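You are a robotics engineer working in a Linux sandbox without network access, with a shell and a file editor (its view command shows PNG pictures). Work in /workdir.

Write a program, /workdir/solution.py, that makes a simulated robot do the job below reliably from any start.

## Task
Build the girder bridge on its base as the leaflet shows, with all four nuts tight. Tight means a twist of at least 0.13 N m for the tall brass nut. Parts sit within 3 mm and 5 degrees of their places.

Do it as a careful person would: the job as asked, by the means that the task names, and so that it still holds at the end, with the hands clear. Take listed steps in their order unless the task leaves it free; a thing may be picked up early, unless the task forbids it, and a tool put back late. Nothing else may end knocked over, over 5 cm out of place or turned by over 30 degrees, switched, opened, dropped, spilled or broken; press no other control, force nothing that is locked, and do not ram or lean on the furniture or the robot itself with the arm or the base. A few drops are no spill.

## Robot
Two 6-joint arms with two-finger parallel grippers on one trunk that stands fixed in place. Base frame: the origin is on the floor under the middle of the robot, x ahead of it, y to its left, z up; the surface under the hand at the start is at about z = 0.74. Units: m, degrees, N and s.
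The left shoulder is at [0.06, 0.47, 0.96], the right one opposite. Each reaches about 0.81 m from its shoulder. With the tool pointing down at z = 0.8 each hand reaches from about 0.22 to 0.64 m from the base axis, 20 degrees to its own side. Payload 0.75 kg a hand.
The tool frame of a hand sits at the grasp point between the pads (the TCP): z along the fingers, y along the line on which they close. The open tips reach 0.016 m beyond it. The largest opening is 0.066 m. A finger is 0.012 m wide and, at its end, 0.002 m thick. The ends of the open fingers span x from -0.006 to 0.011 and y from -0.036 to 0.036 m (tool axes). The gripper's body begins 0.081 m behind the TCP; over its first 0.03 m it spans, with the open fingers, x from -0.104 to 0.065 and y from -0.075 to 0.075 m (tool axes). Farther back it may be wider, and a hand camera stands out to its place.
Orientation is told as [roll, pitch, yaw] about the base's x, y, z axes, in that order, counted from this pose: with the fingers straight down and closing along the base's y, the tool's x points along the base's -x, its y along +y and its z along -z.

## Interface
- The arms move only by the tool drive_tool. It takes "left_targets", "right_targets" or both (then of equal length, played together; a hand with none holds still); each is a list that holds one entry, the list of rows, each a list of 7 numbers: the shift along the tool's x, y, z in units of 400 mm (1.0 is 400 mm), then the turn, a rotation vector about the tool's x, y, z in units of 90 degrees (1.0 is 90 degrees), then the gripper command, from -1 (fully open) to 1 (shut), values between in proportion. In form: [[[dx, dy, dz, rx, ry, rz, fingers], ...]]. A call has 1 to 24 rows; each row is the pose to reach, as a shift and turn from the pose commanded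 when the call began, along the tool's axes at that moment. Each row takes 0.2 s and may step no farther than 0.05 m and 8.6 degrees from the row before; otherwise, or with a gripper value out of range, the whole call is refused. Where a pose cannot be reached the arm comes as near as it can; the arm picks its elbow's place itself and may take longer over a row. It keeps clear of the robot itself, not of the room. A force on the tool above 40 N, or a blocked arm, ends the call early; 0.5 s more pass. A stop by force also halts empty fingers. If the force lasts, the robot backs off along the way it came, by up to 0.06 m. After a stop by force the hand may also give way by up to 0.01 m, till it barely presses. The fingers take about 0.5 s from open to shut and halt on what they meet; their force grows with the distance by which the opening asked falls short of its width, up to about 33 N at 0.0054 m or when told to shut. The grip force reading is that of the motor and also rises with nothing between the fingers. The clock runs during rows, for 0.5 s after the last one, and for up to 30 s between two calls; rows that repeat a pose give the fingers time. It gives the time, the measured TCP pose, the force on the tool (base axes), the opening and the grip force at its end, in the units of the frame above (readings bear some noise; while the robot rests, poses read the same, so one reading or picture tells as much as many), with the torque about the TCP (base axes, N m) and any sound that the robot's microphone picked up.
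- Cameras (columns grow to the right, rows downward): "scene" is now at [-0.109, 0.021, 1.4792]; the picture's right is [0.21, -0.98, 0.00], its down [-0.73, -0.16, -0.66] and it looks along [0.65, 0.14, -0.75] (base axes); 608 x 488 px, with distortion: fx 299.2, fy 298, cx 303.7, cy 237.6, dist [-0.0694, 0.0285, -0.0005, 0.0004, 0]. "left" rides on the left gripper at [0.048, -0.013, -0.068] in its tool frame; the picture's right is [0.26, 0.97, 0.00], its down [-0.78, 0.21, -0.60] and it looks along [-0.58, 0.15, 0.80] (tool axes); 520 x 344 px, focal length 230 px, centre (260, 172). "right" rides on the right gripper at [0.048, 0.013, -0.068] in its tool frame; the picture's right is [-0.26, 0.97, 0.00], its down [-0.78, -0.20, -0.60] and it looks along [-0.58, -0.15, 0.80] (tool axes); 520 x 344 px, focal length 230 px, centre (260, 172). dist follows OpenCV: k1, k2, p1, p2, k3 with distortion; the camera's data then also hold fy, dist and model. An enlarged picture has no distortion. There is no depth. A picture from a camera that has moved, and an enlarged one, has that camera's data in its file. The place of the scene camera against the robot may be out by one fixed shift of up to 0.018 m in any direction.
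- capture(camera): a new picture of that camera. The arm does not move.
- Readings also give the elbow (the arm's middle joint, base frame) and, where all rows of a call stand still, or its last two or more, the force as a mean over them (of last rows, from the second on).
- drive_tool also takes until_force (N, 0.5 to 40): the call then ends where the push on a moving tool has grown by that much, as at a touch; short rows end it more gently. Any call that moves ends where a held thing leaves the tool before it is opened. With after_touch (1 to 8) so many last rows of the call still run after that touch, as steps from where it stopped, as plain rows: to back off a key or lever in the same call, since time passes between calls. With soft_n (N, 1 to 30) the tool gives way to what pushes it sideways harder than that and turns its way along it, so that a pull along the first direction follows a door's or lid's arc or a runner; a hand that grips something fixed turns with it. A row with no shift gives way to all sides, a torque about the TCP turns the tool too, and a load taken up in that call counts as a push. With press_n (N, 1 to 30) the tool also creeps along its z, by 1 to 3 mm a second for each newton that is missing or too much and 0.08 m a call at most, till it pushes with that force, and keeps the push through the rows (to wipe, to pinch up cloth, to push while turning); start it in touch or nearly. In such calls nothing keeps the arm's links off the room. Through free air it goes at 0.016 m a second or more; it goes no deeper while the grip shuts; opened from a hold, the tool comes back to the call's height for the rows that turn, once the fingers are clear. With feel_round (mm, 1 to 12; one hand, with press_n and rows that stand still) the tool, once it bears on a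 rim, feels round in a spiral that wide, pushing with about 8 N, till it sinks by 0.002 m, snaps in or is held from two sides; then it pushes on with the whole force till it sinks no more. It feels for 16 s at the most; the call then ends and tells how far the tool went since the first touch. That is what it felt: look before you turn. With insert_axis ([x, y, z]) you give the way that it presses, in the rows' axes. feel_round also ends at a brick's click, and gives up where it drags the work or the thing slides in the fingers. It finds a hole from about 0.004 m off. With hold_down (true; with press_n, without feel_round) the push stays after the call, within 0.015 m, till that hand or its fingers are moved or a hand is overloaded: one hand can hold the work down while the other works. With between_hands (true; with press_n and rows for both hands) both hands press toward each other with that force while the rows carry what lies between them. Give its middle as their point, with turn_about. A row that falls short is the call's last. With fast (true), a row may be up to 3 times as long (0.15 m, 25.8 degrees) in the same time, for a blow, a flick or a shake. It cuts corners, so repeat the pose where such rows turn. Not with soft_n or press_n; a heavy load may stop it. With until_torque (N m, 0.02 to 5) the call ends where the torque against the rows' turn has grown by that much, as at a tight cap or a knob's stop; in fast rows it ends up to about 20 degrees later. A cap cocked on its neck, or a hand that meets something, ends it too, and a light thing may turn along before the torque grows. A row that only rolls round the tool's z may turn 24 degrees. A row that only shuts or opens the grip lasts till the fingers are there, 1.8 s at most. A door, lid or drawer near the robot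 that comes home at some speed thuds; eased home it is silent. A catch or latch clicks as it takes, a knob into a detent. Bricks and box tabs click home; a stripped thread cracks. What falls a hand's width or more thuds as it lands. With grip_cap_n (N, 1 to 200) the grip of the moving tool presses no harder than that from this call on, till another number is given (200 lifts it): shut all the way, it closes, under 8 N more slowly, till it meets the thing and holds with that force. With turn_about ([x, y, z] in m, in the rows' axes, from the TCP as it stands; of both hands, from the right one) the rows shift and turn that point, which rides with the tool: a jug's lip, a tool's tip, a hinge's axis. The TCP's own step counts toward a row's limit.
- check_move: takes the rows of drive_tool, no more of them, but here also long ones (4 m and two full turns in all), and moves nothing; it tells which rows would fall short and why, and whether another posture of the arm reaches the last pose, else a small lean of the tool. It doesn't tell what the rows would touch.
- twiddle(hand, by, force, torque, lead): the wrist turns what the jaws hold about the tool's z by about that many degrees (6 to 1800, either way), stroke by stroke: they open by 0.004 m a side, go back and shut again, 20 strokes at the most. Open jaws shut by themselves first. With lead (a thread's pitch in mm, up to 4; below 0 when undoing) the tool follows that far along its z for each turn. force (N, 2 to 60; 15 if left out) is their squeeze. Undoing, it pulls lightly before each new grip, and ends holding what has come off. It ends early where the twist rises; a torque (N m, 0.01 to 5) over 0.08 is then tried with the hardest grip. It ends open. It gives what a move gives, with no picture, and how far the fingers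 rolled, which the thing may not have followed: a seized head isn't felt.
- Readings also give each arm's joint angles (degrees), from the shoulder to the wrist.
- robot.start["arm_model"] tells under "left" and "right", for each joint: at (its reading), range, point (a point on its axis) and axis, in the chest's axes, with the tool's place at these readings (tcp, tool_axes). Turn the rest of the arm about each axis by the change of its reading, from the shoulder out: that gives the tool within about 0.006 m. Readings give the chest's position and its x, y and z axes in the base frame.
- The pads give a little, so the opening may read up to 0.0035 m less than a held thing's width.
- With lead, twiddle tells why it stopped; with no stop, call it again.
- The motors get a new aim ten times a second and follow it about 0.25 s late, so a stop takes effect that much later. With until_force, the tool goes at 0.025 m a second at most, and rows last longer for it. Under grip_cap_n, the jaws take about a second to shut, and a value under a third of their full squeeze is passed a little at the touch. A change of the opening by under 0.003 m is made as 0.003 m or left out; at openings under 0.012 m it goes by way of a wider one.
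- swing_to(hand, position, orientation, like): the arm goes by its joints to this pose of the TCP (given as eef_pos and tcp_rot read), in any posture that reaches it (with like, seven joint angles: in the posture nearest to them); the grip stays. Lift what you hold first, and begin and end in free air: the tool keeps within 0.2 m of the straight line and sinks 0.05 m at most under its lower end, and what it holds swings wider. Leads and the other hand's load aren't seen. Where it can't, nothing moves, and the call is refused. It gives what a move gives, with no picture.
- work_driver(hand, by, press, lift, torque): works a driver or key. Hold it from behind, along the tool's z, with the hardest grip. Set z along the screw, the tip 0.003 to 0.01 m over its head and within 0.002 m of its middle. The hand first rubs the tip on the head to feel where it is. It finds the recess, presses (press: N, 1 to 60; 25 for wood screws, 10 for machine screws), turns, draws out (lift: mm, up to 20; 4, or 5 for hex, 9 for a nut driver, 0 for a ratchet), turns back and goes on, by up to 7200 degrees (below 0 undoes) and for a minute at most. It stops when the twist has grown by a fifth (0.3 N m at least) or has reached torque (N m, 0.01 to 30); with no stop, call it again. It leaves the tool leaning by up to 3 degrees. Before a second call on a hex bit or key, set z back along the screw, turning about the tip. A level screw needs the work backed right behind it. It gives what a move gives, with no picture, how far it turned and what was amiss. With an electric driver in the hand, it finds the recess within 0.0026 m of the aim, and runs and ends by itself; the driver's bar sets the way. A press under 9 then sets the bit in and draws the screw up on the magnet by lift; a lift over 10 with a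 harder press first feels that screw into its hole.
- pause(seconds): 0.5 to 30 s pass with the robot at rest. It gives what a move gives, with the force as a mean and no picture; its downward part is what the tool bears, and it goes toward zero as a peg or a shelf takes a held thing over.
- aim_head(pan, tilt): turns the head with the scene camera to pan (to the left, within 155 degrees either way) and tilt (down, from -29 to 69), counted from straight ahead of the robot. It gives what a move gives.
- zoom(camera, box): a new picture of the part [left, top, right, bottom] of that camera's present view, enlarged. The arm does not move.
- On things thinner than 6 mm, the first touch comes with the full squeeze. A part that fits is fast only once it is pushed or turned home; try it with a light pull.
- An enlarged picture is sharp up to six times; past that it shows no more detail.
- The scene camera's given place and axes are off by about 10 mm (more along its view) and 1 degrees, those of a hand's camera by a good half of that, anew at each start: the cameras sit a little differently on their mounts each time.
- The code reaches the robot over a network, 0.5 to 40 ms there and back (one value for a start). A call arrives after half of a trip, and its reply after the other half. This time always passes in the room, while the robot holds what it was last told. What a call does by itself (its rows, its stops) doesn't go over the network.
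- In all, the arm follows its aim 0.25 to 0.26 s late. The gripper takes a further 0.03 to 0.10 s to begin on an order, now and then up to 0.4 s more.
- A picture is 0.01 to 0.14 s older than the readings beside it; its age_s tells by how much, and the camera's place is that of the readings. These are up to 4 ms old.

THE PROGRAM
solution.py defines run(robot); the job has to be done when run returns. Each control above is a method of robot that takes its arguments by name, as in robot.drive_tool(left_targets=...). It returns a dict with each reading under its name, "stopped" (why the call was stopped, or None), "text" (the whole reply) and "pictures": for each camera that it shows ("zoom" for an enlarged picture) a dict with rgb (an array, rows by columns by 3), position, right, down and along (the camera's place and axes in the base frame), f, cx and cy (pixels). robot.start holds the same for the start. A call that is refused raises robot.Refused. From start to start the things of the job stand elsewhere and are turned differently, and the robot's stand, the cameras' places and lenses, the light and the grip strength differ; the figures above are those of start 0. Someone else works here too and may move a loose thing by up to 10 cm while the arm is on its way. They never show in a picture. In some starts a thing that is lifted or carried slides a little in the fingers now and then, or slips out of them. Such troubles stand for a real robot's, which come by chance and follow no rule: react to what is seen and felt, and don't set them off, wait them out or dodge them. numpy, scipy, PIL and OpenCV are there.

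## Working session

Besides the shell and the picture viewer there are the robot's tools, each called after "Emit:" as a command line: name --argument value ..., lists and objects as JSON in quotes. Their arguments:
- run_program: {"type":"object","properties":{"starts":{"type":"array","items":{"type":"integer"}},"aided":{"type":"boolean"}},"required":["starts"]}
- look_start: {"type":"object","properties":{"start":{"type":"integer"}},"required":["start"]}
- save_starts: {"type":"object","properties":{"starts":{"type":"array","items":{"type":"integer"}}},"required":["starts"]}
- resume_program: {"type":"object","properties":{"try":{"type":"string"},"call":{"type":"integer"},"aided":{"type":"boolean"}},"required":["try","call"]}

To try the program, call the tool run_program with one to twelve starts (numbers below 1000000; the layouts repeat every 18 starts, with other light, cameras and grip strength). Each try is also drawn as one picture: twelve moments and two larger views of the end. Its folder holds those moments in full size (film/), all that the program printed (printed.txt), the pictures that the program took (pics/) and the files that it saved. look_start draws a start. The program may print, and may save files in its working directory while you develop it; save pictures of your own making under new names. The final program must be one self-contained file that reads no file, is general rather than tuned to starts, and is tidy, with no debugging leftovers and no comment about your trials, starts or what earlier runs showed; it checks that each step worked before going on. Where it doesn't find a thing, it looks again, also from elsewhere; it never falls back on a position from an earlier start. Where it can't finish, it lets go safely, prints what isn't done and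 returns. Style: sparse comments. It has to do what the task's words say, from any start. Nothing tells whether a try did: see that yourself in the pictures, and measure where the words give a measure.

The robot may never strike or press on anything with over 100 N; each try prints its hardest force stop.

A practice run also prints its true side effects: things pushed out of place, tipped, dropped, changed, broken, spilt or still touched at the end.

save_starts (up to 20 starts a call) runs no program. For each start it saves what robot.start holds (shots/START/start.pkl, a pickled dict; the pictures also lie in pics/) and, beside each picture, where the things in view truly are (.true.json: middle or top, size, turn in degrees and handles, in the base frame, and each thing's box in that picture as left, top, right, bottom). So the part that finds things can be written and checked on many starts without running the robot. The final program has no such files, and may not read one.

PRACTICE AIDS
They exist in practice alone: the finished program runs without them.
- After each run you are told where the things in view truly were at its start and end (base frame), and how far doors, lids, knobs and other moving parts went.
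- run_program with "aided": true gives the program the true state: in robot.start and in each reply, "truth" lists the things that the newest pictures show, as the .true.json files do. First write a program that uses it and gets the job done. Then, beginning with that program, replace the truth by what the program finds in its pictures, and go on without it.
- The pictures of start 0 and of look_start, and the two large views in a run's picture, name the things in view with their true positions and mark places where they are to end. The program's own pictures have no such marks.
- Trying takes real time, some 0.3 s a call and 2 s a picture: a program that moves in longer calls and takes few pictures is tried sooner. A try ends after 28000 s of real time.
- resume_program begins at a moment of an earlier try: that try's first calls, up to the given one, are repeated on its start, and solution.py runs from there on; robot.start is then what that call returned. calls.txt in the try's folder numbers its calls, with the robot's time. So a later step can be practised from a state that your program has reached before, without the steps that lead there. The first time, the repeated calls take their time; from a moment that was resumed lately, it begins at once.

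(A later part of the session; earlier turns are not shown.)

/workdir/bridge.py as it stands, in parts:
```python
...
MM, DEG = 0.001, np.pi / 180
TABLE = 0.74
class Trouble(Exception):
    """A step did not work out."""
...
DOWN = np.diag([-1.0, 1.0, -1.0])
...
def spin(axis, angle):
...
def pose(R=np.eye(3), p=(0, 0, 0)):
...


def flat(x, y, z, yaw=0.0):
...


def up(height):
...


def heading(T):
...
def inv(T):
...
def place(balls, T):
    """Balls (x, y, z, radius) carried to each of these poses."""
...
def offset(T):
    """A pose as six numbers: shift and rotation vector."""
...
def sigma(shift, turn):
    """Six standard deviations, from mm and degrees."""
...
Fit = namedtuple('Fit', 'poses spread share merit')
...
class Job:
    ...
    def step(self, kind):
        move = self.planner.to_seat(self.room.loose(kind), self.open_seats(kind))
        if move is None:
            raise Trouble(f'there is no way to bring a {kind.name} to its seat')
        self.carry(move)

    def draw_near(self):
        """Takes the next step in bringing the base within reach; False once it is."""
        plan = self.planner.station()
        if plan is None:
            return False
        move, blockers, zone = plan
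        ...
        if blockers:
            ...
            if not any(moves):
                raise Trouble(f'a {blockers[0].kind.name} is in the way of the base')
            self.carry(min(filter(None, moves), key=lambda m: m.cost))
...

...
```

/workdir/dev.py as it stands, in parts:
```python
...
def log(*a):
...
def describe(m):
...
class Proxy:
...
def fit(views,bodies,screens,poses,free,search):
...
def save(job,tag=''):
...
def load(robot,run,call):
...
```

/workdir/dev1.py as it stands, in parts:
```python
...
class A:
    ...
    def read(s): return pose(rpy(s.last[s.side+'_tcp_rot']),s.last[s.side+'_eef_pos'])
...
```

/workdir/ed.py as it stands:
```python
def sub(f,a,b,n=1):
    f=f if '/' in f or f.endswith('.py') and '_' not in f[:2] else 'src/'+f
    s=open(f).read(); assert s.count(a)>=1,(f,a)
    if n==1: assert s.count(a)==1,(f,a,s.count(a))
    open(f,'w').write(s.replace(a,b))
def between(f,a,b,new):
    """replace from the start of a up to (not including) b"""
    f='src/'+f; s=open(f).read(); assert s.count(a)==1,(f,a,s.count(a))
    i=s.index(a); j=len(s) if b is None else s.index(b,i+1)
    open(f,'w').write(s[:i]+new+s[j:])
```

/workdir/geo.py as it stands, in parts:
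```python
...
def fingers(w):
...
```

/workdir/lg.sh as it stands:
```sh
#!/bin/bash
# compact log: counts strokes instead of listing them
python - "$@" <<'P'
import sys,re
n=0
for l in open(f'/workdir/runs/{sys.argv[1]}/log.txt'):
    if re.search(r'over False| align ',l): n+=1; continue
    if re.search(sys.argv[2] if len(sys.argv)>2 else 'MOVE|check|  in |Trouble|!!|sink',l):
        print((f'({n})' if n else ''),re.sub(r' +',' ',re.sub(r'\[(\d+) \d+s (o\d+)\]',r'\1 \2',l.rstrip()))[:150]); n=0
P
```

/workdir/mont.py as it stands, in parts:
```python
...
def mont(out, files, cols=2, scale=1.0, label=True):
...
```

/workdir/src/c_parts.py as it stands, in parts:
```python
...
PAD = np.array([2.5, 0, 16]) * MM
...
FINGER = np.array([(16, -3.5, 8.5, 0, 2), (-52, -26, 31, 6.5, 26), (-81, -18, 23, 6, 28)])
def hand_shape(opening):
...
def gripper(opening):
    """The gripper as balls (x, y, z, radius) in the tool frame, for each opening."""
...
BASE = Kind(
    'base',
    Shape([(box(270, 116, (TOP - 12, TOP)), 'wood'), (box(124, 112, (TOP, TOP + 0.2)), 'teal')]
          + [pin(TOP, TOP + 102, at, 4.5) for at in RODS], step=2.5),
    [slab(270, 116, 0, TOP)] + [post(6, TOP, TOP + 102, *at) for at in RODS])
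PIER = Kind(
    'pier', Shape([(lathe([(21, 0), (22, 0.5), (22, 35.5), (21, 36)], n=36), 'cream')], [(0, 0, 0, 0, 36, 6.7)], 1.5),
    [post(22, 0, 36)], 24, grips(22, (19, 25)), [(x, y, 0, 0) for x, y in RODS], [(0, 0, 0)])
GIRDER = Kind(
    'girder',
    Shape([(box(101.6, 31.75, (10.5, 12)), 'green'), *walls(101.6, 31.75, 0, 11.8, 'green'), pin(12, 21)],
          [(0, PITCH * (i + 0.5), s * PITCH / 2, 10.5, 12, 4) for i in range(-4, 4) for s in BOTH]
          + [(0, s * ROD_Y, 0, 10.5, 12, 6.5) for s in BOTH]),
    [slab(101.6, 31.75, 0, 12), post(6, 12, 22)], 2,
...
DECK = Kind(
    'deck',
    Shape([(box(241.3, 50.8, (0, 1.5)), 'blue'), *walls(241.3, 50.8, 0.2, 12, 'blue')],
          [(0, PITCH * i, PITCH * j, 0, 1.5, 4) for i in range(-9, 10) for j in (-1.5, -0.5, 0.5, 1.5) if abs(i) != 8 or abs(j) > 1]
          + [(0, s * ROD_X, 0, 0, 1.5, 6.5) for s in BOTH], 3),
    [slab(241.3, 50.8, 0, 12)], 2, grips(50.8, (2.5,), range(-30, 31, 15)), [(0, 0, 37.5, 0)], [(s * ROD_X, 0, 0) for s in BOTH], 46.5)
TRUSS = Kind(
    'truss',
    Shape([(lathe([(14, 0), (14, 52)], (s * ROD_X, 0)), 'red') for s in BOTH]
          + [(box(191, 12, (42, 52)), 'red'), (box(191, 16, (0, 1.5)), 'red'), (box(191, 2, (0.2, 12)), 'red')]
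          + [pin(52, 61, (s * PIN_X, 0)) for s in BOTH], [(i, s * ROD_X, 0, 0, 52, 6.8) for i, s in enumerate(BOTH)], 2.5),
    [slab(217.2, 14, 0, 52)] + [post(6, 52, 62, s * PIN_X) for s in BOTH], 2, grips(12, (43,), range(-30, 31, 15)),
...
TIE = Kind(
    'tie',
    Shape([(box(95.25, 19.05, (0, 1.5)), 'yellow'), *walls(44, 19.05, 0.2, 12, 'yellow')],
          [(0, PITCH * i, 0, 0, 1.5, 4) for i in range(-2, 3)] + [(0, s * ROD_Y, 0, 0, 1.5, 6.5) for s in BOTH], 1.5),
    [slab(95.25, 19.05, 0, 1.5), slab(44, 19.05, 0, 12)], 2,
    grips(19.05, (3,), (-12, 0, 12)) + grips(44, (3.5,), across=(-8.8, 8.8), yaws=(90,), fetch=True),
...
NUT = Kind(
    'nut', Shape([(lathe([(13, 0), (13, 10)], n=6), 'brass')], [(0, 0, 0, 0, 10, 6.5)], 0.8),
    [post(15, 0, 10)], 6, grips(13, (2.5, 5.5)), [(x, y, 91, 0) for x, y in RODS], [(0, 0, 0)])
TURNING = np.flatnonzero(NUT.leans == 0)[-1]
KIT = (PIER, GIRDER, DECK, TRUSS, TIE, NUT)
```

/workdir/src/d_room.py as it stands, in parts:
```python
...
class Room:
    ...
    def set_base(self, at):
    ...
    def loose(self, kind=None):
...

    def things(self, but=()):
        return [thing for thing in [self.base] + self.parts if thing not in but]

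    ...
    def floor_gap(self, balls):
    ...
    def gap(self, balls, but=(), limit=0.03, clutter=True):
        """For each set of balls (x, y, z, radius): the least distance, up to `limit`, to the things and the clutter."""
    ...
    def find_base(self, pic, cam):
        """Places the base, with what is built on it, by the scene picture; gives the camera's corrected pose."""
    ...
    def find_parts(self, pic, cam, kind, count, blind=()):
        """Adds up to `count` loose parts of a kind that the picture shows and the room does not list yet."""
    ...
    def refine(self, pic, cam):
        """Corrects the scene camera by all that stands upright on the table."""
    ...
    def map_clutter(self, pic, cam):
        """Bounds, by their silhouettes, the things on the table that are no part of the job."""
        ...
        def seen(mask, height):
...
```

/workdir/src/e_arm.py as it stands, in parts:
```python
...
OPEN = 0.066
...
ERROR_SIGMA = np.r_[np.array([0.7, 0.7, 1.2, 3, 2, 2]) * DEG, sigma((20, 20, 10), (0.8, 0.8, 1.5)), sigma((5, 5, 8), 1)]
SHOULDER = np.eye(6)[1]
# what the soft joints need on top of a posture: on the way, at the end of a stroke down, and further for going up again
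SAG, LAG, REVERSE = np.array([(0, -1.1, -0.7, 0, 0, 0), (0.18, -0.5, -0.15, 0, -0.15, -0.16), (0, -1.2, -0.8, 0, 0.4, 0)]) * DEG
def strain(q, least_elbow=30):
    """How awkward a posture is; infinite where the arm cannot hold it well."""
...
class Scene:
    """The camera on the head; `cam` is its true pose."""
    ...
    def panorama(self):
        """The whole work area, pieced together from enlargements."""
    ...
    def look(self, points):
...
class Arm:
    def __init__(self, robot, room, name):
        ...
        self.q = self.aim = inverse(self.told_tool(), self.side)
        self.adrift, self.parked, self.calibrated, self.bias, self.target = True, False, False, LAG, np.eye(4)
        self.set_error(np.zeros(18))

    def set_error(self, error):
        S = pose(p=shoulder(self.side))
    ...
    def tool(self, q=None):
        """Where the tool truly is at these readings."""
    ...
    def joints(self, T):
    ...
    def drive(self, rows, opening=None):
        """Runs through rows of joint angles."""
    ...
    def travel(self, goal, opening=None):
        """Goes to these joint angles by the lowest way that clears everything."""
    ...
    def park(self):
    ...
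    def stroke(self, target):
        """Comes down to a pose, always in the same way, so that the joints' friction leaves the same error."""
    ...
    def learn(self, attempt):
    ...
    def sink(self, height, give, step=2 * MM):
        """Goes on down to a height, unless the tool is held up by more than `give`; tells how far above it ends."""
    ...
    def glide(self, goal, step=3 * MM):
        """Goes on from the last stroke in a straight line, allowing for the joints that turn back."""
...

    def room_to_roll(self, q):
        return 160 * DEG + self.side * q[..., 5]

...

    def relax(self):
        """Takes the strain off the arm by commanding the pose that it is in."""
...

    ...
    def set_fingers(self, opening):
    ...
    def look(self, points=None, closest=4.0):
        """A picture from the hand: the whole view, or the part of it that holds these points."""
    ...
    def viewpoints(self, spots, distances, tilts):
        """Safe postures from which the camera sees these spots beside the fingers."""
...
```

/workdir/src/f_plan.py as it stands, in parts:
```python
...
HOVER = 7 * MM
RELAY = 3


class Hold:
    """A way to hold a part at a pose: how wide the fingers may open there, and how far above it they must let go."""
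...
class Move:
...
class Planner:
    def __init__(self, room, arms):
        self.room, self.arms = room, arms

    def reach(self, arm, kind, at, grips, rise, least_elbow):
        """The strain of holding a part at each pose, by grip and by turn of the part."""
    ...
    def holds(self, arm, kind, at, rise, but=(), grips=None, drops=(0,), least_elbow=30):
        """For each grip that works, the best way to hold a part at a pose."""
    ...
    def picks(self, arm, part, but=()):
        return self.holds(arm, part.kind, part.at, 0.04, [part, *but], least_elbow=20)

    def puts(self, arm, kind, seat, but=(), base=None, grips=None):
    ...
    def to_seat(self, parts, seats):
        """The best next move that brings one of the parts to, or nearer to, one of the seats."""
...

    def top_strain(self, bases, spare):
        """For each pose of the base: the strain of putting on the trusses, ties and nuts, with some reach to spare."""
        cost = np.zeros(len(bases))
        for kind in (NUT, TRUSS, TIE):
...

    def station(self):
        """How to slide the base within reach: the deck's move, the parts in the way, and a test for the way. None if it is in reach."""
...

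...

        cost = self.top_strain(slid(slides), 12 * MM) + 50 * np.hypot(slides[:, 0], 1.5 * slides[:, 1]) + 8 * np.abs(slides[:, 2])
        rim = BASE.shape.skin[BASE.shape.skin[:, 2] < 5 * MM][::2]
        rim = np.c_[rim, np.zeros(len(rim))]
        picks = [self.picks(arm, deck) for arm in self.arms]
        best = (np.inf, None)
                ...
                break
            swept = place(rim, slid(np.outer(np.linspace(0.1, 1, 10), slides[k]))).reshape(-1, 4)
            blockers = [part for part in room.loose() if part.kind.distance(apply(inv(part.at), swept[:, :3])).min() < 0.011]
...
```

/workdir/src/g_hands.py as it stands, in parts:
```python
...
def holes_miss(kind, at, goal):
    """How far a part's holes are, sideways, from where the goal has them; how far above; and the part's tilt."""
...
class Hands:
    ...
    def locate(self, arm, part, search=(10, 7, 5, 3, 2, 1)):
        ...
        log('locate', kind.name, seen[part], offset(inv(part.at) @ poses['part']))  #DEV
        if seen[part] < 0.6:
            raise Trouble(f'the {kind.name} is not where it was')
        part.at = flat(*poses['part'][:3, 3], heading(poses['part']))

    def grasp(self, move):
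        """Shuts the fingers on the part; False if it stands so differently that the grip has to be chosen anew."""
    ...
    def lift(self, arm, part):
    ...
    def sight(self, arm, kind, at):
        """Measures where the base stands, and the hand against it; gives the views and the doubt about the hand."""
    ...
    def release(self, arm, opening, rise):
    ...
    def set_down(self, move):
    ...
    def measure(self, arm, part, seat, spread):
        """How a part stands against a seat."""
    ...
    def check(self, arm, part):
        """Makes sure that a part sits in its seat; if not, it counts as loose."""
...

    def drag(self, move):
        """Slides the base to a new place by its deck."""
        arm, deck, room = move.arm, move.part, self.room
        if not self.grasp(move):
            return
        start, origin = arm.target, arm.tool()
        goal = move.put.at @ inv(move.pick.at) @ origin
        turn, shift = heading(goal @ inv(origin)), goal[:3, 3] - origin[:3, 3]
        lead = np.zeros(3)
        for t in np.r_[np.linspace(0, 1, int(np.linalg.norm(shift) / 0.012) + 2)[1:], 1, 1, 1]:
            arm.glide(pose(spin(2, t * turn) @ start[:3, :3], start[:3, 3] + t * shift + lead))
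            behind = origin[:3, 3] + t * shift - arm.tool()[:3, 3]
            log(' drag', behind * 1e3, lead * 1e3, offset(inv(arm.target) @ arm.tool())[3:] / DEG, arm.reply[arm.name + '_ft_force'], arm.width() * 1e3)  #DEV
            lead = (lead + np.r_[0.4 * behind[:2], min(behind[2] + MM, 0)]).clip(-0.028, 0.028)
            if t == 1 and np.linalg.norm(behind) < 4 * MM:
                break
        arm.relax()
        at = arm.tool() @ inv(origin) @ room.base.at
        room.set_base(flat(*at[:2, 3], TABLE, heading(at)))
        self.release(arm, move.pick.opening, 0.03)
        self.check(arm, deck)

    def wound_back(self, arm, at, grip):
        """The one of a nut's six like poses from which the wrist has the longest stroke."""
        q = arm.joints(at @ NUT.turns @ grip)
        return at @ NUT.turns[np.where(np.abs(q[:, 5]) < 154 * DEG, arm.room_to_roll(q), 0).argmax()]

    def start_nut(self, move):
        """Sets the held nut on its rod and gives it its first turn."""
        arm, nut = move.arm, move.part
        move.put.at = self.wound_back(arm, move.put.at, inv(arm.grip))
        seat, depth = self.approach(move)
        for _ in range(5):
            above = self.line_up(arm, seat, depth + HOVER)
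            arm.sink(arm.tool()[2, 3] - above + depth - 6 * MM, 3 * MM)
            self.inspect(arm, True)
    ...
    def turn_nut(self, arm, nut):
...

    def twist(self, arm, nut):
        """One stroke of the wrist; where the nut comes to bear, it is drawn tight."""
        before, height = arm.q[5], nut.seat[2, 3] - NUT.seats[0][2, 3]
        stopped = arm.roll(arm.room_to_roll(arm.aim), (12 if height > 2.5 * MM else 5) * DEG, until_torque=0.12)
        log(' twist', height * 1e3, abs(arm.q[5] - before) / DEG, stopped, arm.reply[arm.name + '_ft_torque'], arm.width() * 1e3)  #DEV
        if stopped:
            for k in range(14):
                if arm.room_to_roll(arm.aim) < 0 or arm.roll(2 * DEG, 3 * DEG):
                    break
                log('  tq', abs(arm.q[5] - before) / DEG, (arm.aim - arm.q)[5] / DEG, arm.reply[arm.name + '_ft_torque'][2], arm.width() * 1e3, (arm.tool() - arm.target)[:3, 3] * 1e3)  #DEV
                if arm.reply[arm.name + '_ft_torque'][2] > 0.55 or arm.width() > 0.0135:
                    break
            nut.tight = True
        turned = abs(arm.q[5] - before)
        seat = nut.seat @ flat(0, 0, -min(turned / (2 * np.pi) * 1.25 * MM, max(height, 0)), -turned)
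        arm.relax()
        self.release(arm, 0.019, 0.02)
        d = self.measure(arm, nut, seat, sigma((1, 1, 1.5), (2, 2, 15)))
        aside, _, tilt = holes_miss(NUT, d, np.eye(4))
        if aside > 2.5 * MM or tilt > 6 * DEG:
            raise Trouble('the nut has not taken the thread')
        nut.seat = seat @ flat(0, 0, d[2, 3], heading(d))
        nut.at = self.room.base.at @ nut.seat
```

```bash
cd /workdir && ./lg.sh 030_start0 'MOVE|check|  in |Trouble|!!|twist|tq|width|locate' | tail -60
```

```text
 698 o6 locate nut 1.00 [-0.5 -0.2 1.4 -0. -0. 6. ]
(1) 700 o7 locate nut 1.00 [ 0.2 -0.1 -0.2 -0. 0. -0.2]
(1) 702 o7 width 12.00 13.00 32.70
(4) 729 o34 in 0.66 -3.88 6.12 0.82
 730 o34 twist 6.12 254.30 False [-0.02, 0.0, 0.08] 12.00
 736 o38 check 0.98 [ 0.1 -0.3 0.6 0.3 -0.2 0.3]
 741 o41 locate nut 0.79 [ 0.5 -0.1 1.1 0. -0. 0.2]
(1) 743 o42 locate nut 0.84 [ 0.1 -0.2 0. 0. -0. -0.1]
(1) 745 o42 width 12.00 13.00 33.30
 747 o42 twist 5.87 300.24 False [-0.04, 0.05, 0.14] 12.00
 753 o46 check 0.95 [-0.2 -0.2 0.3 0.4 -0.3 0.2]
 758 o49 locate nut 0.79 [ 0.9 -0.1 1. 0. -0. -0.2]
(1) 760 o49 width 12.00 13.00 33.40
 762 o49 twist 5.13 300.25 False [0.04, -0.08, 0.1] 12.00
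 768 o53 check 0.98 [-0.2 -0.2 0.2 0.5 -0.4 0.8]
 773 o56 locate nut 0.81 [ 0.7 -0.1 0.9 0. -0. -0.1]
(1) 775 o57 locate nut 0.82 [-0.1 -0. 0.4 0. -0. 0. ]
(1) 777 o57 width 12.00 13.00 33.30
 779 o57 twist 4.31 300.44 False [-0.03, 0.11, 0.12] 12.00
 785 o61 check 0.98 [-0. -0.1 0.1 0.5 -0.4 0.4]
 790 o64 locate nut 0.81 [ 0.7 -0.3 1. 0. -0. 0.1]
(1) 792 o65 locate nut 0.82 [-0.1 0.1 -0. 0. -0. -0. ]
(1) 795 o65 width 12.00 13.00 33.10
 797 o65 twist 3.41 300.62 False [0.0, 0.08, 0.13] 12.00
 803 o69 check 0.95 [-0.1 -0.1 0.3 0.6 -0.4 0.3]
 808 o72 locate nut 0.77 [ 0.5 -0.2 1. 0. -0. -0.1]
(1) 810 o73 locate nut 0.79 [ 0.1 -0.1 0.2 0. -0. 0. ]
(1) 812 o73 width 12.00 13.00 32.70
 814 o73 twist 2.68 300.29 False [-0.05, 0.12, 0.1] 12.00
 820 o77 check 0.98 [-0.2 -0.2 0.2 0.6 -0.3 0.5]
 825 o80 locate nut 0.80 [ 0.4 -0.2 1.6 0. -0. -58.7]
 828 o83 locate nut 0.79 [ 0.2 -0.1 -0.4 0. -0. -2.2]
(1) 830 o84 locate nut 0.82 [ 0.1 -0.1 -0. 0. -0. 0.5]
(1) 832 o84 width 12.00 13.00 32.80
 835 o84 twist 1.84 299.29 False [-0.14, -0.07, 0.16] 12.00
 841 o88 check 0.93 [-0.2 -0.2 0.1 0.6 -0.4 0.4]
 846 o91 locate nut 0.77 [ 0.6 -0.3 1. 0. -0. -0.3]
(1) 848 o92 locate nut 0.76 [ 0.1 -0.1 0.1 -0. -0. -0. ]
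(1) 850 o92 width 12.00 13.00 32.70
 852 o92 !! drive_tool stopped in row 13 (right hand): the held thing left the tool; the commanded pose is now the measured one ['stopped in row 13 (ri
 852 o92 twist 0.93 162.57 True [0.05, -0.12, -0.09] 0.00
 853 o92 tq 163.76 0.81 0.10 0.00 [ 0.1 0.2 -0. ]
 854 o92 tq 166.20 0.37 0.08 0.00 [-0.4 -0.8 0. ]
 855 o92 tq 168.00 0.57 0.13 0.00 [ 0.1 -0.3 0. ]
 856 o92 tq 169.58 1.00 0.15 0.00 [ 0. -0. -0.]
 857 o92 tq 171.80 0.77 0.12 0.00 [-0.2 0.1 -0. ]
 858 o92 tq 174.02 0.56 0.12 0.00 [-0.2 0.3 -0. ]
 859 o92 tq 175.83 0.74 0.12 0.00 [-0.3 0.4 -0.1]
 860 o92 tq 177.58 0.99 0.13 0.00 [-0.7 0.2 0.1]
 861 o92 tq 179.83 0.74 0.12 0.00 [-0.8 0.4 -0. ]
 862 o92 tq 182.09 0.48 0.09 0.00 [-1.4 -0.3 -0.4]
 863 o92 tq 183.75 0.83 0.14 0.00 [-1.2 0.4 -0.2]
 864 o92 tq 185.83 0.74 0.12 0.00 [-1.1 0.7 -0.3]
 865 o92 tq 188.14 0.43 0.03 0.00 [-1.5 -0. -0.3]
 866 o92 tq 189.88 0.69 0.12 0.00 [-1.2 0.6 -0.3]
 872 o98 check 0.41 [ 0.2 0. 0. 0.1 -1.2 -7.6]
  self.twist(arm, nut)
  File "/workdir/bridge.py", line 1588, in twist
  raise Trouble(f'the {part.kind.name} is not to be seen in its place')
 bridge.Trouble: the nut is not to be seen in its place
```

```bash
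cd /workdir && sed -n '/^\[848/,/^\[853/p' runs/030_start0/log.txt | cut -c1-260; grep ' down' runs/030_start0/log.txt | cut -c1-120; python - <<'P'
import cv2,numpy as np
from mont import mont
ims=[cv2.imread(f'runs/030_start0/o/{n}.jpg') for n in (88,92,96,98)]
mont('v/a.png',ims,2,0.75)
P
```

```text
[848 1183s o92] locate nut 0.76 [ 0.1 -0.1  0.1 -0.  -0.  -0. ]
[848 1183s o92]  align 0.97 [ 0.3 -0.9 -1.8  0.1  0.1 -0.3] 76.05
[849 1185s o92]  down [ 0.3 -0.9  1.1  0.1  0.  -0.3] [ 0.1  0.9 -1.1]
[850 1186s o92]  width 12.00 13.00 32.70
[852 1198s o92] !! drive_tool stopped in row 13 (right hand): the held thing left the tool; the commanded pose is now the measured one ['stopped in row 13 (right hand): the held thing left the tool; the commanded pose is now the measured one']
[852 1198s o92]  twist 0.93 162.57 True [0.05, -0.12, -0.09] 0.00
[853 1198s o92]   tq 163.76 0.81 0.10 0.00 [ 0.1  0.2 -0. ]
[701 921s o7]  down [ 0.5  0.4 -0.5  0.2  0.2 -0.2] [-0.6 -0.   0.5]
[744 980s o42]  down [ 0.5  0.3 -0.5 -0.1  0.2 -0.4] [ 0.5 -0.2  0.5]
[759 1010s o49]  down [ 1.6 -0.5  0.7  0.2  0.2 -0.2] [ 1.4  0.8 -0.7]
[776 1042s o57]  down [ 0.5  0.3  0.6 -0.   0.1 -0.1] [ 0.5 -0.1 -0.6]
[794 1073s o65]  down [ 0.8  0.4  0.3 -0.  -0.  -0.1] [ 0.9 -0.2 -0.3]
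[811 1106s o73]  down [ 0.9 -0.1  0.5 -0.2 -0.   0. ] [ 0.8  0.4 -0.5]
[831 1143s o84]  down [ 0.8  0.1  0.7 -0.1 -0.1  0.7] [ 0.8  0.1 -0.7]
[849 1185s o92]  down [ 0.3 -0.9  1.1  0.1  0.  -0.3] [ 0.1  0.9 -1.1]
```

View /workdir/v/a.png

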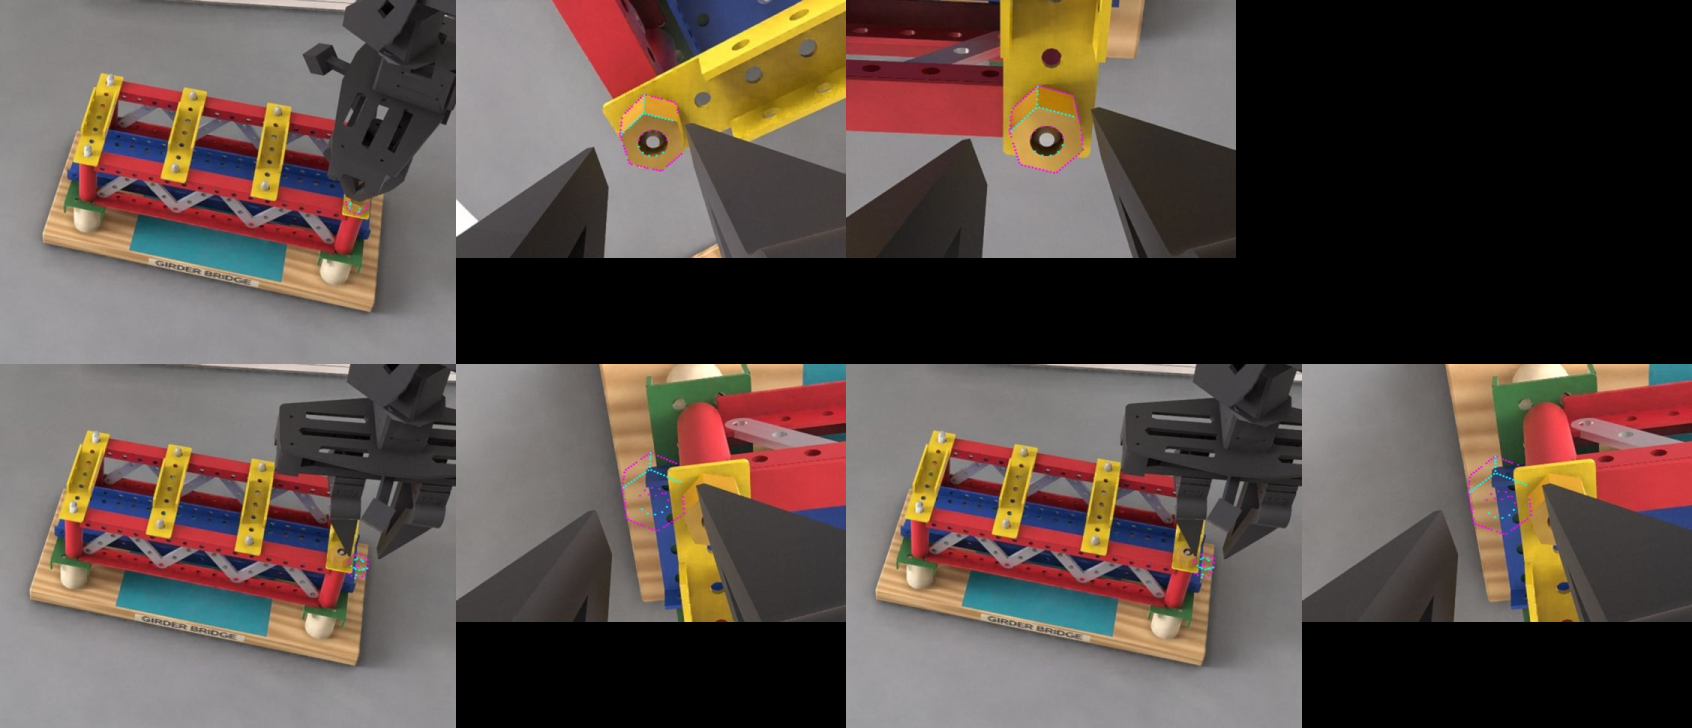

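```bash
cd /workdir && cat > solution.py <<'P'
import sys; sys.path.insert(0,'/workdir')
import numpy as np, cv2
np.set_printoptions(precision=2,suppress=True,linewidth=200)
def run(robot):
    p0=np.array(robot.start['right_eef_pos']); j0=robot.start['right_joint angles'][5]
    def roll(a,n,**k):
        r=robot.drive_tool(right_targets=[[[0,0,0,0,0,a*(i+1)/n/90,1] for i in range(n)]],**k)
        with open('log.txt','a') as f: print(round(r['right_joint angles'][5]-j0,1),r['right_ft_torque'],r['right_ft_force'],r['right_grip_width'],r['right_grasp_force'],(np.array(r['right_eef_pos'])-p0)*1e3,r['stopped'],[l for l in r['text'].split('\n') if 'heard' in l],file=f)
        return r
    roll(40,8); roll(40,8)
    for k in range(30):
        r=roll(3,1)
        cv2.imwrite(f'z{k}.png',np.asarray(robot.zoom(camera='right',box=[170,60,350,180])['pictures']['zoom']['rgb'])[...,::-1])
        if r['right_grip_width']<0.005: break
P
```

```text
(no output)
```

Emit:
resume_program --try "030_start0" --call 850

```text
start 0: the program ran to its end; ended at 1208 s after 50 calls; force stops 0; side effects: bridge nut0 is still touched; picture: runs/031_start0/film.png
truly, at the start (base frame, m): bridge base middle [0.528, -0.025, 0.798], turned -90.0 degrees; cream pier middle [0.651, 0.213, 0.758], turned 172.0 degrees; cream pier middle [0.695, 0.276, 0.758], turned -94.0 degrees; cream pier middle [0.559, 0.312, 0.758], turned -140.0 degrees; cream pier middle [0.624, 0.13, 0.758], turned 175.0 degrees; green cross girder middle [0.527, 0.168, 0.75], turned 3.0 degrees; green cross girder middle [0.368, 0.154, 0.75], turned -14.0 degrees; blue bridge deck middle [0.413, -0.025, 0.746], turned -90.0 degrees; red side truss middle [0.352, -0.072, 0.77], turned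 83.0 degrees; red side truss middle [0.284, 0.038, 0.77], turned 91.0 degrees; yellow top tie middle [0.3, 0.303, 0.746], turned -102.0 degrees; yellow top tie middle [0.406, 0.326, 0.746], turned -105.0 degrees; yellow top tie middle [0.744, 0.364, 0.746], turned 18.0 degrees; yellow top tie middle [0.351, 0.269, 0.746], turned -88.0 degrees; tall brass nut middle [0.476, -0.239, 0.745], turned 135.0 degrees; tall brass nut middle [0.542, -0.232, 0.745], turned -141.0 degrees
truly, at the end (base frame, m): bridge base middle [0.432, 0.013, 0.798], turned -92.0 degrees; cream pier middle [0.39, -0.087, 0.774], turned -126.0 degrees; cream pier middle [0.399, 0.116, 0.774], turned -173.0 degrees; cream pier middle [0.475, 0.113, 0.774], turned 140.0 degrees; green cross girder middle [0.436, 0.115, 0.792], turned -2.0 degrees; green cross girder middle [0.427, -0.088, 0.792], turned 178.0 degrees; blue bridge deck middle [0.432, 0.014, 0.799], turned -92.0 degrees; red side truss middle [0.47, 0.011, 0.824], turned 88.0 degrees; red side truss middle [0.394, 0.014, 0.824], turned 88.0 degrees; yellow top tie middle [0.434, 0.046, 0.851], turned -2.0 degrees; yellow top tie middle [0.431, -0.021, 0.851], turned 177.0 degrees; yellow top tie middle [0.436, 0.115, 0.851], turned -2.0 degrees; tall brass nut middle [0.542, -0.232, 0.745], turned -141.0 degrees; tall brass nut middle [0.568, -0.289, 0.745], turned 56.0 degrees; tall brass nut middle [0.455, -0.3, 0.745], turned 158.0 degrees; spanner middle [0.36, -0.239, 0.756], turned 5.0 degrees
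```

```bash
cd /workdir && cat runs/031_start0/log.txt | cut -c1-130
```

```text
0.1 [0.07, -0.11, 0.09] [1.9, 0.9, 4.6] 0.012 33.1 [ 0.  -0.3 -0.1] None []
0.2 [0.09, 0.04, 0.12] [-0.6, -4.3, 4.6] 0.012 33.0 [-0.5 -0.4  0.2] None []
0.2 [-0.06, 0.09, 0.19] [-1.0, -2.5, 3.8] 0.012 33.3 [-0.6 -0.4  0.2] None []
0.2 [0.0, 0.0, 0.14] [-0.2, -2.8, 4.3] 0.012 33.1 [-0.6 -0.4  0.1] None []
0.2 [-0.01, 0.05, 0.2] [-3.3, -2.7, 3.2] 0.012 32.5 [-0.6 -0.4  0.1] None []
0.2 [-0.03, 0.02, 0.2] [0.1, -1.9, 3.5] 0.012 32.8 [-0.6 -0.4  0.1] None []
0.2 [0.06, 0.07, 0.2] [1.3, -0.5, 3.2] 0.012 32.8 [-0.7 -0.4  0.1] None []
0.2 [-0.1, 0.12, 0.23] [4.0, 3.7, 4.4] 0.012 33.0 [-0.7 -0.4  0.1] None []
0.2 [-0.12, 0.12, 0.25] [4.4, 3.5, 6.1] 0.012 33.4 [-0.7 -0.4  0.1] None []
0.2 [-0.05, 0.06, 0.29] [3.8, 2.4, 5.5] 0.012 32.9 [-0.7 -0.4  0.1] None []
0.2 [-0.12, 0.07, 0.33] [4.4, 3.5, 6.8] 0.012 32.2 [-0.7 -0.4  0. ] None []
0.2 [-0.01, -0.01, 0.34] [0.6, 0.3, 4.4] 0.012 33.1 [-0.8 -0.4  0. ] None []
0.2 [-0.01, 0.11, 0.3] [-1.0, -2.1, 3.2] 0.012 33.3 [-0.8 -0.3  0. ] None []
0.2 [-0.01, 0.08, 0.38] [0.7, -1.5, 5.0] 0.012 33.1 [-0.8 -0.3  0. ] None []
0.2 [-0.04, 0.11, 0.37] [0.5, 0.6, 3.1] 0.012 32.4 [-0.8 -0.3  0. ] None []
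0.2 [-0.09, 0.15, 0.39] [3.7, 2.6, 6.7] 0.0123 32.8 [-0.8 -0.3  0. ] None []
0.2 [-0.05, 0.09, 0.4] [4.1, 1.9, 6.4] 0.0123 33.1 [-0.8 -0.2 -0.1] None []
0.2 [0.11, -0.05, 0.4] [1.0, -0.5, 4.1] 0.0123 32.7 [-0.9 -0.3 -0.1] None []
0.3 [0.09, -0.04, 0.39] [-1.7, -4.0, 4.5] 0.0126 33.0 [-1.  -0.6 -0.1] None []
0.4 [0.19, -0.02, 0.36] [1.0, -1.0, 5.6] 0.0126 33.1 [-1.1 -1.1 -0.3] None []
0.4 [0.06, -0.03, 0.39] [1.0, 0.0, 6.1] 0.0129 32.9 [-1.3 -1.3 -0.3] None []
0.5 [0.05, -0.09, 0.39] [1.3, 0.3, 5.3] 0.0132 32.9 [-1.6 -1.5 -0.3] None []
0.5 [-0.09, -0.14, 0.45] [3.6, 0.8, 9.3] 0.0132 33.3 [-1.6 -1.5 -0.4] None []
0.6 [-0.18, 0.08, 0.33] [2.0, 0.0, 9.1] 0.0132 32.4 [-2.  -1.7 -0.4] None []
0.7 [0.01, -0.1, 0.32] [-0.3, -1.8, 6.1] 0.0132 33.7 [-2.1 -1.7 -0.4] None []
0.7 [-0.12, 0.02, 0.08] [-0.7, -3.8, 2.3] 0.0 25.6 [-3.6 -3.5 -2.1] None []
```

```bash
cd /workdir
python - <<'P'
from ed import *
# ---- arm
between('e_arm.py',"    def room_to_roll","    def relax",'''    def haul(self, goal):
        """Glides to a pose against a load, leading the tool by as much as it lags; ends with the strain taken off."""
        start, origin = self.target, self.tool()
        turn, shift = heading(goal @ inv(origin)), goal[:3, 3] - origin[:3, 3]
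        lead = np.zeros(3)
        for t in np.r_[np.linspace(0, 1, int(np.linalg.norm(shift) / 0.012) + 2)[1:], 1, 1, 1]:
            self.glide(pose(spin(2, t * turn) @ start[:3, :3], start[:3, 3] + t * shift + lead))
            behind = origin[:3, 3] + t * shift - self.tool()[:3, 3]
            log(' haul', behind * 1e3, lead * 1e3, offset(inv(self.target) @ self.tool())[3:] / DEG, self.reply[self.name + '_ft_force'], self.width() * 1e3)  #DEV
            lead = (lead + np.r_[0.4 * behind[:2], behind[2] - np.clip(behind[2], -MM, MM)]).clip(-0.028, 0.028)
            if t == 1 and np.linalg.norm(behind) < 4 * MM:
                break
        self.relax()

    def room_to_roll(self, q):
        return 160 * DEG + self.side * q[..., 5]

    def roll(self, angle):
        """Turns the tool about its own axis, clockwise as seen from above; gives the wrist's torque."""
        self.drive([self.aim - WRIST * self.side * angle])
        self.target = self.target @ flat(0, 0, 0, angle)
        return -self.tool()[:3, 2] @ self.reply[self.name + '_ft_torque']

''')
sub('e_arm.py',"SHOULDER = np.eye(6)[1]\n","SHOULDER, WRIST = np.eye(6)[[1, 5]]\n")
sub('e_arm.py',"        self.set_error(np.zeros(18))\n\n    def set_error","        self.idle_torques = []\n        self.set_error(np.zeros(18))\n\n    def set_error")
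# ---- hands
between('g_hands.py',"    def drag(self, move):","    def wound_back",'''    def drag(self, move):
        """Slides the base to a new place by its deck."""
        arm, deck = move.arm, move.part
        if self.grasp(move):
            origin = arm.tool()
            self.slide(arm, origin, move.put.at @ inv(move.pick.at) @ origin)
            self.release(arm, move.pick.opening, 0.03)
            self.check(arm, deck)

    def slide(self, arm, origin, goal):
        """Takes the base along with the tool, which has hold of it at `origin`."""
        arm.haul(goal)
        at = arm.tool() @ inv(origin) @ self.room.base.at
        self.room.set_base(flat(*at[:2, 3], TABLE, heading(at)))

    def push(self, arm, touch, goal):
        """Pushes the base to a new place with the open fingertips; `touch` is the tool's pose on the base."""
        base = self.room.base
        back = flat(*-0.012 * touch[:2, 2] / np.linalg.norm(touch[:2, 2]), 0) @ touch
        arm.travel(arm.joints(up(0.025) @ base.at @ back), OPEN)
        arm.drive([arm.aim])
        self.sight(arm, BASE, base.at)
        arm.bias = LAG
        for attempt in range(5):
            arm.stroke(up(0.006) @ base.at @ back)
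            if np.linalg.norm((arm.tool() - arm.target)[:3, 3]) < 2.5 * MM:
                break
            arm.learn(attempt)
        arm.sink((base.at @ back)[2, 3], 3 * MM)
        self.slide(arm, base.at @ touch, goal @ touch)
        arm.glide(up(0.01) @ base.at @ back)
        arm.shift(0.02, 5 * MM)
        self.sight(arm, BASE, base.at)

''')
between('g_hands.py',"    def twist(self, arm, nut):","        arm.relax()\n        self.release(arm, 0.019",'''    def twist(self, arm, nut):
        """One stroke of the wrist. The nut is tight where the torque has risen well over the wrist's friction, or prises the fingers apart."""
        before, width, rises, tight = arm.q[5], arm.width(), [0.0], False
        while not tight and arm.room_to_roll(arm.aim) > 2 * DEG:
            torque = arm.roll(min((18 if max(rises[-2:]) < 0.065 else 5) * DEG, arm.room_to_roll(arm.aim)))
            if nut.seat[2, 3] > NUT.seats[0][2, 3] + 3 * MM or not arm.idle_torques:
                arm.idle_torques.append(torque)
            rises.append(torque - np.median(arm.idle_torques))
            tight = np.mean(rises[-2:]) > (0.22 if arm.width() < width + 0.5 * MM else 0.16)
            if abs(arm.width() - width) > 1.1 * MM:
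                break
        turned, height = abs(arm.q[5] - before), nut.seat[2, 3] - NUT.seats[0][2, 3]
        log(' twist', height * 1e3, turned / DEG, tight, np.median(arm.idle_torques), (arm.width() - width) * 1e3, np.round(np.array(rises[-9:]) * 100).astype(int))  #DEV
        seat = nut.seat @ flat(0, 0, -min(turned / (2 * np.pi) * THREAD, max(height, 0)), -turned)
''')
between('g_hands.py',"        d = self.measure(arm, nut, seat, sigma((1, 1, 1.5)",None,'''        d = self.measure(arm, nut, seat, sigma((1, 1, 1.5), (2, 2, 15)))
        aside, _, tilt = holes_miss(NUT, d, np.eye(4))
        if aside > 2.5 * MM or tilt > 6 * DEG:
            raise Trouble('the nut has not taken the thread')
        nut.seat = seat @ flat(0, 0, d[2, 3], heading(d))
        nut.at = self.room.base.at @ nut.seat
        nut.tight = tight and nut.seat[2, 3] < NUT.seats[0][2, 3] + 2.5 * MM

    def let_go(self, arm):
        """Frees fingers that are shut on nothing, or on something that stays where it is."""
        if arm.opening == 0:
            arm.relax()
            self.release(arm, arm.width() + 8 * MM, 0.02)


''')
sub('g_hands.py',"""        if seen[part] < 0.6:
            raise Trouble(f'the {kind.name} is not where it was')""","""        if seen[part] < 0.6:
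            self.room.forget(part)
            raise Trouble(f'the {kind.name} is not where it was')""")
sub('c_parts.py',"TURNING = np.flatnonzero(NUT.leans == 0)[-1]\n","TURNING, THREAD = np.flatnonzero(NUT.leans == 0)[-1], 1.25 * MM\n")
sub('d_room.py',"    def things(self, but=()):",'''    def forget(self, part):
        if part in self.loose():
            self.parts.remove(part)

    def things(self, but=()):''')
# ---- planner
sub('f_plan.py',"        self.room, self.arms = room, arms\n","        self.room, self.arms, self.failed = room, arms, []\n")
sub('f_plan.py',"""        return self.holds(arm, part.kind, part.at, 0.04, [part, *but], least_elbow=20)
""","""        holds = self.holds(arm, part.kind, part.at, 0.04, [part, *but], least_elbow=20)
        for move in self.failed:
            if move.part.kind is part.kind and np.linalg.norm((move.pick.at - part.at)[:3, 3]) < 0.015:
                for grip, hold in holds.items():
                    hold.cost += 1 + 2 * (move.arm is arm and part.kind.styles[grip] == part.kind.styles[move.grip])
        return holds
""")
between('f_plan.py',"    def top_strain","        cost = np.zeros(len(bases))",'''    def put_away(self, arm):
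        """A move that sets the held part down on a free spot, however it sits in the fingers."""
        part, opening = arm.held, min(arm.width() + 0.012, OPEN)
        spots = (self.spots(part, None)[:, None] @ part.kind.turns).reshape(-1, 4, 4)
        tools = spots @ inv(arm.grip)
        cost = strain(arm.joints(tools), 24) + strain(arm.joints(up(0.04) @ tools), 24) + 10 * np.linalg.norm((tools - arm.tool())[:, :3, 3], axis=1)
        for k in np.argsort(cost)[:200]:
            if np.isfinite(cost[k]) and self.room.gap(place(gripper(opening), tools[k]), [part]) > 5 * MM:
                hold = Hold(0, spots[k], opening, 0)
                return Move(arm, part, 0, hold, hold)
        raise Trouble(f'there is no free spot for the {part.kind.name}')

    def top_strain(self, bases, spare):
        """For each pose of the base: the strain of putting on the trusses, ties and nuts, with some reach to spare."""
''')
sub('f_plan.py',"""        rim = BASE.shape.skin[BASE.shape.skin[:, 2] < 5 * MM][::2]
        rim = np.c_[rim, np.zeros(len(rim))]
""","")
sub('f_plan.py',"swept = place(rim, slid","swept = place(RIM, slid")
sub('f_plan.py',"RELAY = 3\n","RELAY = 3\nRIM = np.pad(BASE.shape.skin[BASE.shape.skin[:, 2] < 5 * MM][::2], ((0, 0), (0, 1)))\n")
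s=open('src/f_plan.py').read().rstrip('\n')+'''

    def shove(self, home):
        """The best push of the base toward a pose: the arm, the tool's pose on the base, and where the base goes."""
        room, base = self.room, self.room.base.at
        way, turn = (home - base)[:2, 3], np.clip(heading(inv(base) @ home), -6 * DEG, 6 * DEG)
        best = (np.inf, None)
        for side, skew, length in product(range(4), (-18, 0, 18), (0.02, 0.035, 0.05, 0.07)):
            face = flat(0, 0, 0, side * np.pi / 2) @ flat(-BASE.shape.high[side % 2], 0, 10.5 * MM)
            shift = length * (base @ face)[:2, :2] @ (np.cos(skew * DEG), np.sin(skew * DEG))
            gain = np.linalg.norm(way) - np.linalg.norm(way - shift)
            t = np.linspace(0, 1, 5)
            path = flat(*(base[:2, 3] + np.outer(t, shift)).T, TABLE, heading(base) + t * turn)
            cost = -200 * gain + (skew / 18) ** 2 + 600 * max(0.01 - room.floor_gap(place(RIM, path[1:])).min(), 0)
            for arm, lean, roll in product(self.arms, (25, 35), (0, 1)) if gain > 0.01 else ():
                R = spin(1, -lean * DEG) @ DOWN @ spin(2, roll * np.pi)
                touch = face @ pose(R, -R @ (FINGER[0, 1 + roll] * MM, 0, PAD[2]))
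                total = cost + strain(arm.joints(np.array([path @ touch, up(0.04) @ path @ touch]))).max() + lean / 25
                if total < best[0]:
                    hand = place(gripper(OPEN), base @ touch)
                    behind = hand - np.r_[0.02 * shift / length, 0, 0]
                    if room.gap(hand, [room.base], clutter=False) > 4 * MM and room.gap(behind) > 4 * MM:
                        best = total, (arm, touch, path[-1])
        if best[1] is None:
            raise Trouble('the base cannot be pushed back')
        return best[1]


'''
open('src/f_plan.py','w').write(s)
P
cat > src/h_job.py <<'P'
# ---------------------------------------------------------------- the job

class Job:
    def __init__(self, robot):
        self.robot, self.room = robot, Room()
        self.arms = [Arm(robot, self.room, name) for name in ('left', 'right')]
        self.scene = Scene(robot)
        self.planner, self.hands = Planner(self.room, self.arms), Hands(self.room, self.scene)
        self.home, self.drags, self.pushes = None, 0, 0

    def missing(self, kind):
        return len(kind.seats) - sum(part.kind is kind for part in self.room.parts)

    def open_seats(self, kind):
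        taken = [part.seat for part in self.room.seated() if part.kind is kind]
        return [seat for seat in kind.seats if not any(np.allclose(other[:2, 3], seat[:2, 3], atol=5 * MM) for other in taken)]

    def slack_nuts(self):
        return [part for part in self.room.seated() if part.kind is NUT and not part.tight]

    def astray(self):
        """How far the base is from where it stood before it was drawn near."""
        return 0 if self.home is None else np.linalg.norm((self.home - self.room.base.at)[:2, 3])

    def undone(self):
        """What is still to do, in words."""
        left = [f'{len(self.open_seats(kind))} {kind.name}(s) not in place' for kind in KIT if self.open_seats(kind)]
        left += [f'{len(self.slack_nuts())} nut(s) not tight'] * bool(self.slack_nuts())
        return left + ['the base not back in its place'] * bool(self.astray() > 0.04)

    def use(self, arm):
        for other in self.arms:
            if other is not arm:
                other.park()
        return arm

    def survey(self):
        """Finds the base, the loose parts and the clutter afresh; parts that are hidden now keep their places."""
        room = self.room
        for arm in self.arms:
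            arm.park()
        pic = self.scene.panorama()
        cam = room.find_base(pic, pic.told if self.scene.cam is None else self.scene.cam)
        before, room.parts = room.loose(), room.seated()
        for kind in (TRUSS, DECK, GIRDER, TIE, PIER, NUT):
            room.find_parts(pic, cam, kind, self.missing(kind))
        for part in before:
            if self.missing(part.kind) > 0 and all(np.linalg.norm((part.at - other.at)[:3, 3]) > 0.015 for other in room.parts):
                room.parts.append(part)
        if self.scene.cam is None:
            cam = self.scene.cam = room.refine(pic, cam)
        room.map_clutter(pic, cam)
        log('survey', room.base.at[:2, 3] * 1e3, heading(room.base.at) / DEG, 'missing', [self.missing(k) for k in KIT])  #DEV

    def spot_parts(self, arm, pic):
        for kind in KIT:
            self.room.find_parts(pic, pic.cam, kind, self.missing(kind), [(hand_shape(arm.width()), arm.tool(pic.q))])

    def calibrate(self, arm):
        self.use(arm).set_fingers(OPEN)
        for pic in arm.calibrate():
            self.spot_parts(arm, pic)
        log('calibrated', np.round(arm.error[:6] / DEG, 1).tolist(), arm.error[6:12], arm.error[12:], 'missing', [self.missing(k) for k in KIT])  #DEV

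    def search(self, kind):
        """Looks over the table from the hands, round the base first, till a part of this kind turns up."""
        around = [(0.1, -0.1), (0.1, 0.1), (0, -0.22), (0, 0.22), (-0.13, -0.1), (-0.13, 0.1), (0.15, 0.35), (-0.12, 0.35), (-0.12, -0.33)]
        for x, y in around:
            spot = self.room.base.at[:3, 3] + (x, y, 0)
            offers = [(strain(q), arm, q) for arm in self.arms for q in arm.viewpoints([spot], (0.24, 0.32), (10, 30, 50))]
            if offers:
                _, arm, q = min(offers, key=lambda offer: offer[0])
                self.use(arm).travel(q, OPEN)
                arm.drive([arm.aim])
                self.spot_parts(arm, arm.look())
                if self.room.loose(kind):
                    return
        raise Trouble(f'no {kind.name} is to be found')

    def carry(self, move):
        log(describe(move))  #DEV
        self.use(move.arm)
        self.planner.failed.append(move)
        gripped = self.hands.grasp(move)
        self.planner.failed.pop()
        if gripped:
            self.hands.lift(move.arm, move.part)
            if move.seat is None:
                self.hands.set_down(move)
            elif move.part.kind is NUT:
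                self.hands.start_nut(move)
            else:
                self.hands.seat(move)

    def fetch(self, kind):
        """Brings a part to its seat, or a step nearer."""
        if not self.room.loose(kind):
            return self.search(kind)
        move = self.planner.to_seat(self.room.loose(kind), self.open_seats(kind))
        if move is None:
            raise Trouble(f'there is no way to bring a {kind.name} to its seat')
        self.carry(move)

    def draw_near(self):
        """Takes the next step in bringing the base within reach; False once it is."""
        plan = self.planner.station() if self.drags < 3 else None
        if plan is None:
            return False
        move, blockers, zone = plan
        log('station', describe(move), [part.kind.name for part in blockers])  #DEV
        if blockers:
            moves = [self.planner.aside(part, avoid=zone) for part in blockers]
            if not any(moves):
                raise Trouble(f'a {blockers[0].kind.name} is in the way of the base')
            self.carry(min(filter(None, moves), key=lambda m: m.cost))
        else:
            self.home = self.room.base.at if self.home is None else self.home
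            self.use(move.arm)
            self.drags += self.hands.drag(move)
        return True

    def run_down(self, nut):
        arm = min(self.arms, key=lambda a: self.planner.reach(a, NUT, nut.at, [TURNING], 0.02, 24)[0].min())
        self.hands.turn_nut(self.use(arm), nut)

    def push_back(self):
        if not self.pushes:
            self.survey()
        self.pushes += 1
        arm, touch, goal = self.planner.shove(self.home)
        log('PUSH', arm.name, self.room.base.at[:2, 3] * 1e3, goal[:2, 3] * 1e3, self.home[:2, 3] * 1e3, heading(inv(self.room.base.at) @ self.home) / DEG)  #DEV
        self.hands.push(self.use(arm), touch, goal)

    def step(self):
        """Does the next thing; False when nothing is left."""
        kind = next((kind for kind in KIT if self.open_seats(kind)), None)
        uncalibrated = [arm for arm in self.arms if not arm.calibrated]
        if uncalibrated:
            self.calibrate(uncalibrated[0])
        elif self.slack_nuts():
            self.run_down(self.slack_nuts()[0])
        elif kind:
            if not (len(self.open_seats(TRUSS)) == 2 and kind is TRUSS and self.draw_near()):
                self.fetch(kind)
        elif self.astray() > 0.022 and self.pushes < 8:
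            self.push_back()
        else:
            return False
        return True

    def empty_hands(self):
        for arm in self.arms:
            if arm.held and arm.width() < 1.5 * MM:
                self.room.forget(arm.held)
                arm.held = None
            if arm.held:
                self.hands.set_down(self.planner.put_away(arm))
            else:
                self.hands.let_go(arm)

    def build(self):
        """Works step by step; after a setback it empties its hands and looks at everything afresh."""
        setbacks, unsure, seated = 0, True, 0
        for _ in range(250):
            try:
                if unsure:
                    self.empty_hands()
                    self.survey()
                    unsure = False
                elif not self.step():
                    break
            except (Trouble, self.robot.Refused) as trouble:
                print(f'Setback: {trouble}.')
                log('TROUBLE', trouble, traceback.format_exc().split('  File')[-2].split('\n')[0][-30:])  #DEV
                setbacks, unsure = setbacks + 1, True
            if len(self.room.seated()) > seated:
                setbacks, seated = 0, len(self.room.seated())
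            save(self)  #DEV
            if setbacks > 7:
                break

    def finish(self):
        try:
            self.empty_hands()
        except (Trouble, self.robot.Refused) as trouble:
            print(f'Setback: {trouble}.')
        for arm in self.arms:
            try:
                arm.park()
            except (Trouble, self.robot.Refused) as trouble:
                print(f'Setback: {trouble}.')
        left = self.undone()
        print('Not done: ' + '; '.join(left) + '.' if left else 'The bridge is built and its four nuts are tight.')


def run(robot):
    job = Job(robot)
    job.build()
    job.finish()
P
python - <<'P'
from ed import *
sub('g_hands.py','''        """Slides the base to a new place by its deck."""
        arm, deck = move.arm, move.part
        if self.grasp(move):
            origin = arm.tool()
            self.slide(arm, origin, move.put.at @ inv(move.pick.at) @ origin)
            self.release(arm, move.pick.opening, 0.03)
            self.check(arm, deck)
''','''        """Slides the base to a new place by its deck; False if it did not take hold."""
        arm, deck = move.arm, move.part
        if not self.grasp(move):
            return False
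        origin = arm.tool()
        self.slide(arm, origin, move.put.at @ inv(move.pick.at) @ origin)
        self.release(arm, move.pick.opening, 0.03)
        self.check(arm, deck)
        return True
''')
P
cat >> dev.py <<'P'
bridge.save=save; bridge.traceback=traceback
P
cat > solution.py <<'P'
import sys; sys.path.insert(0,'/workdir')
from dev import *
def run(robot):
    job=load(Proxy(robot),'030_start0',841); room=job.room; H=job.hands
    job.home=flat(0.526,-0.025,TABLE,-90*DEG); job.drags=1; job.pushes=0; job.planner.failed=[]
    for a in job.arms: a.idle_torques=[0.11]*3 if a.name=='right' else []
    try:
        while job.step(): save(job)
        job.finish()
    except Exception:
        log(traceback.format_exc()); print(traceback.format_exc()[-100:]); save(job)
P
./build.sh; ls runs/030_start0/ck
```

```text
695.pkl
736.pkl
753.pkl
768.pkl
785.pkl
803.pkl
820.pkl
825.pkl
841.pkl
872.pkl
start.pkl
```

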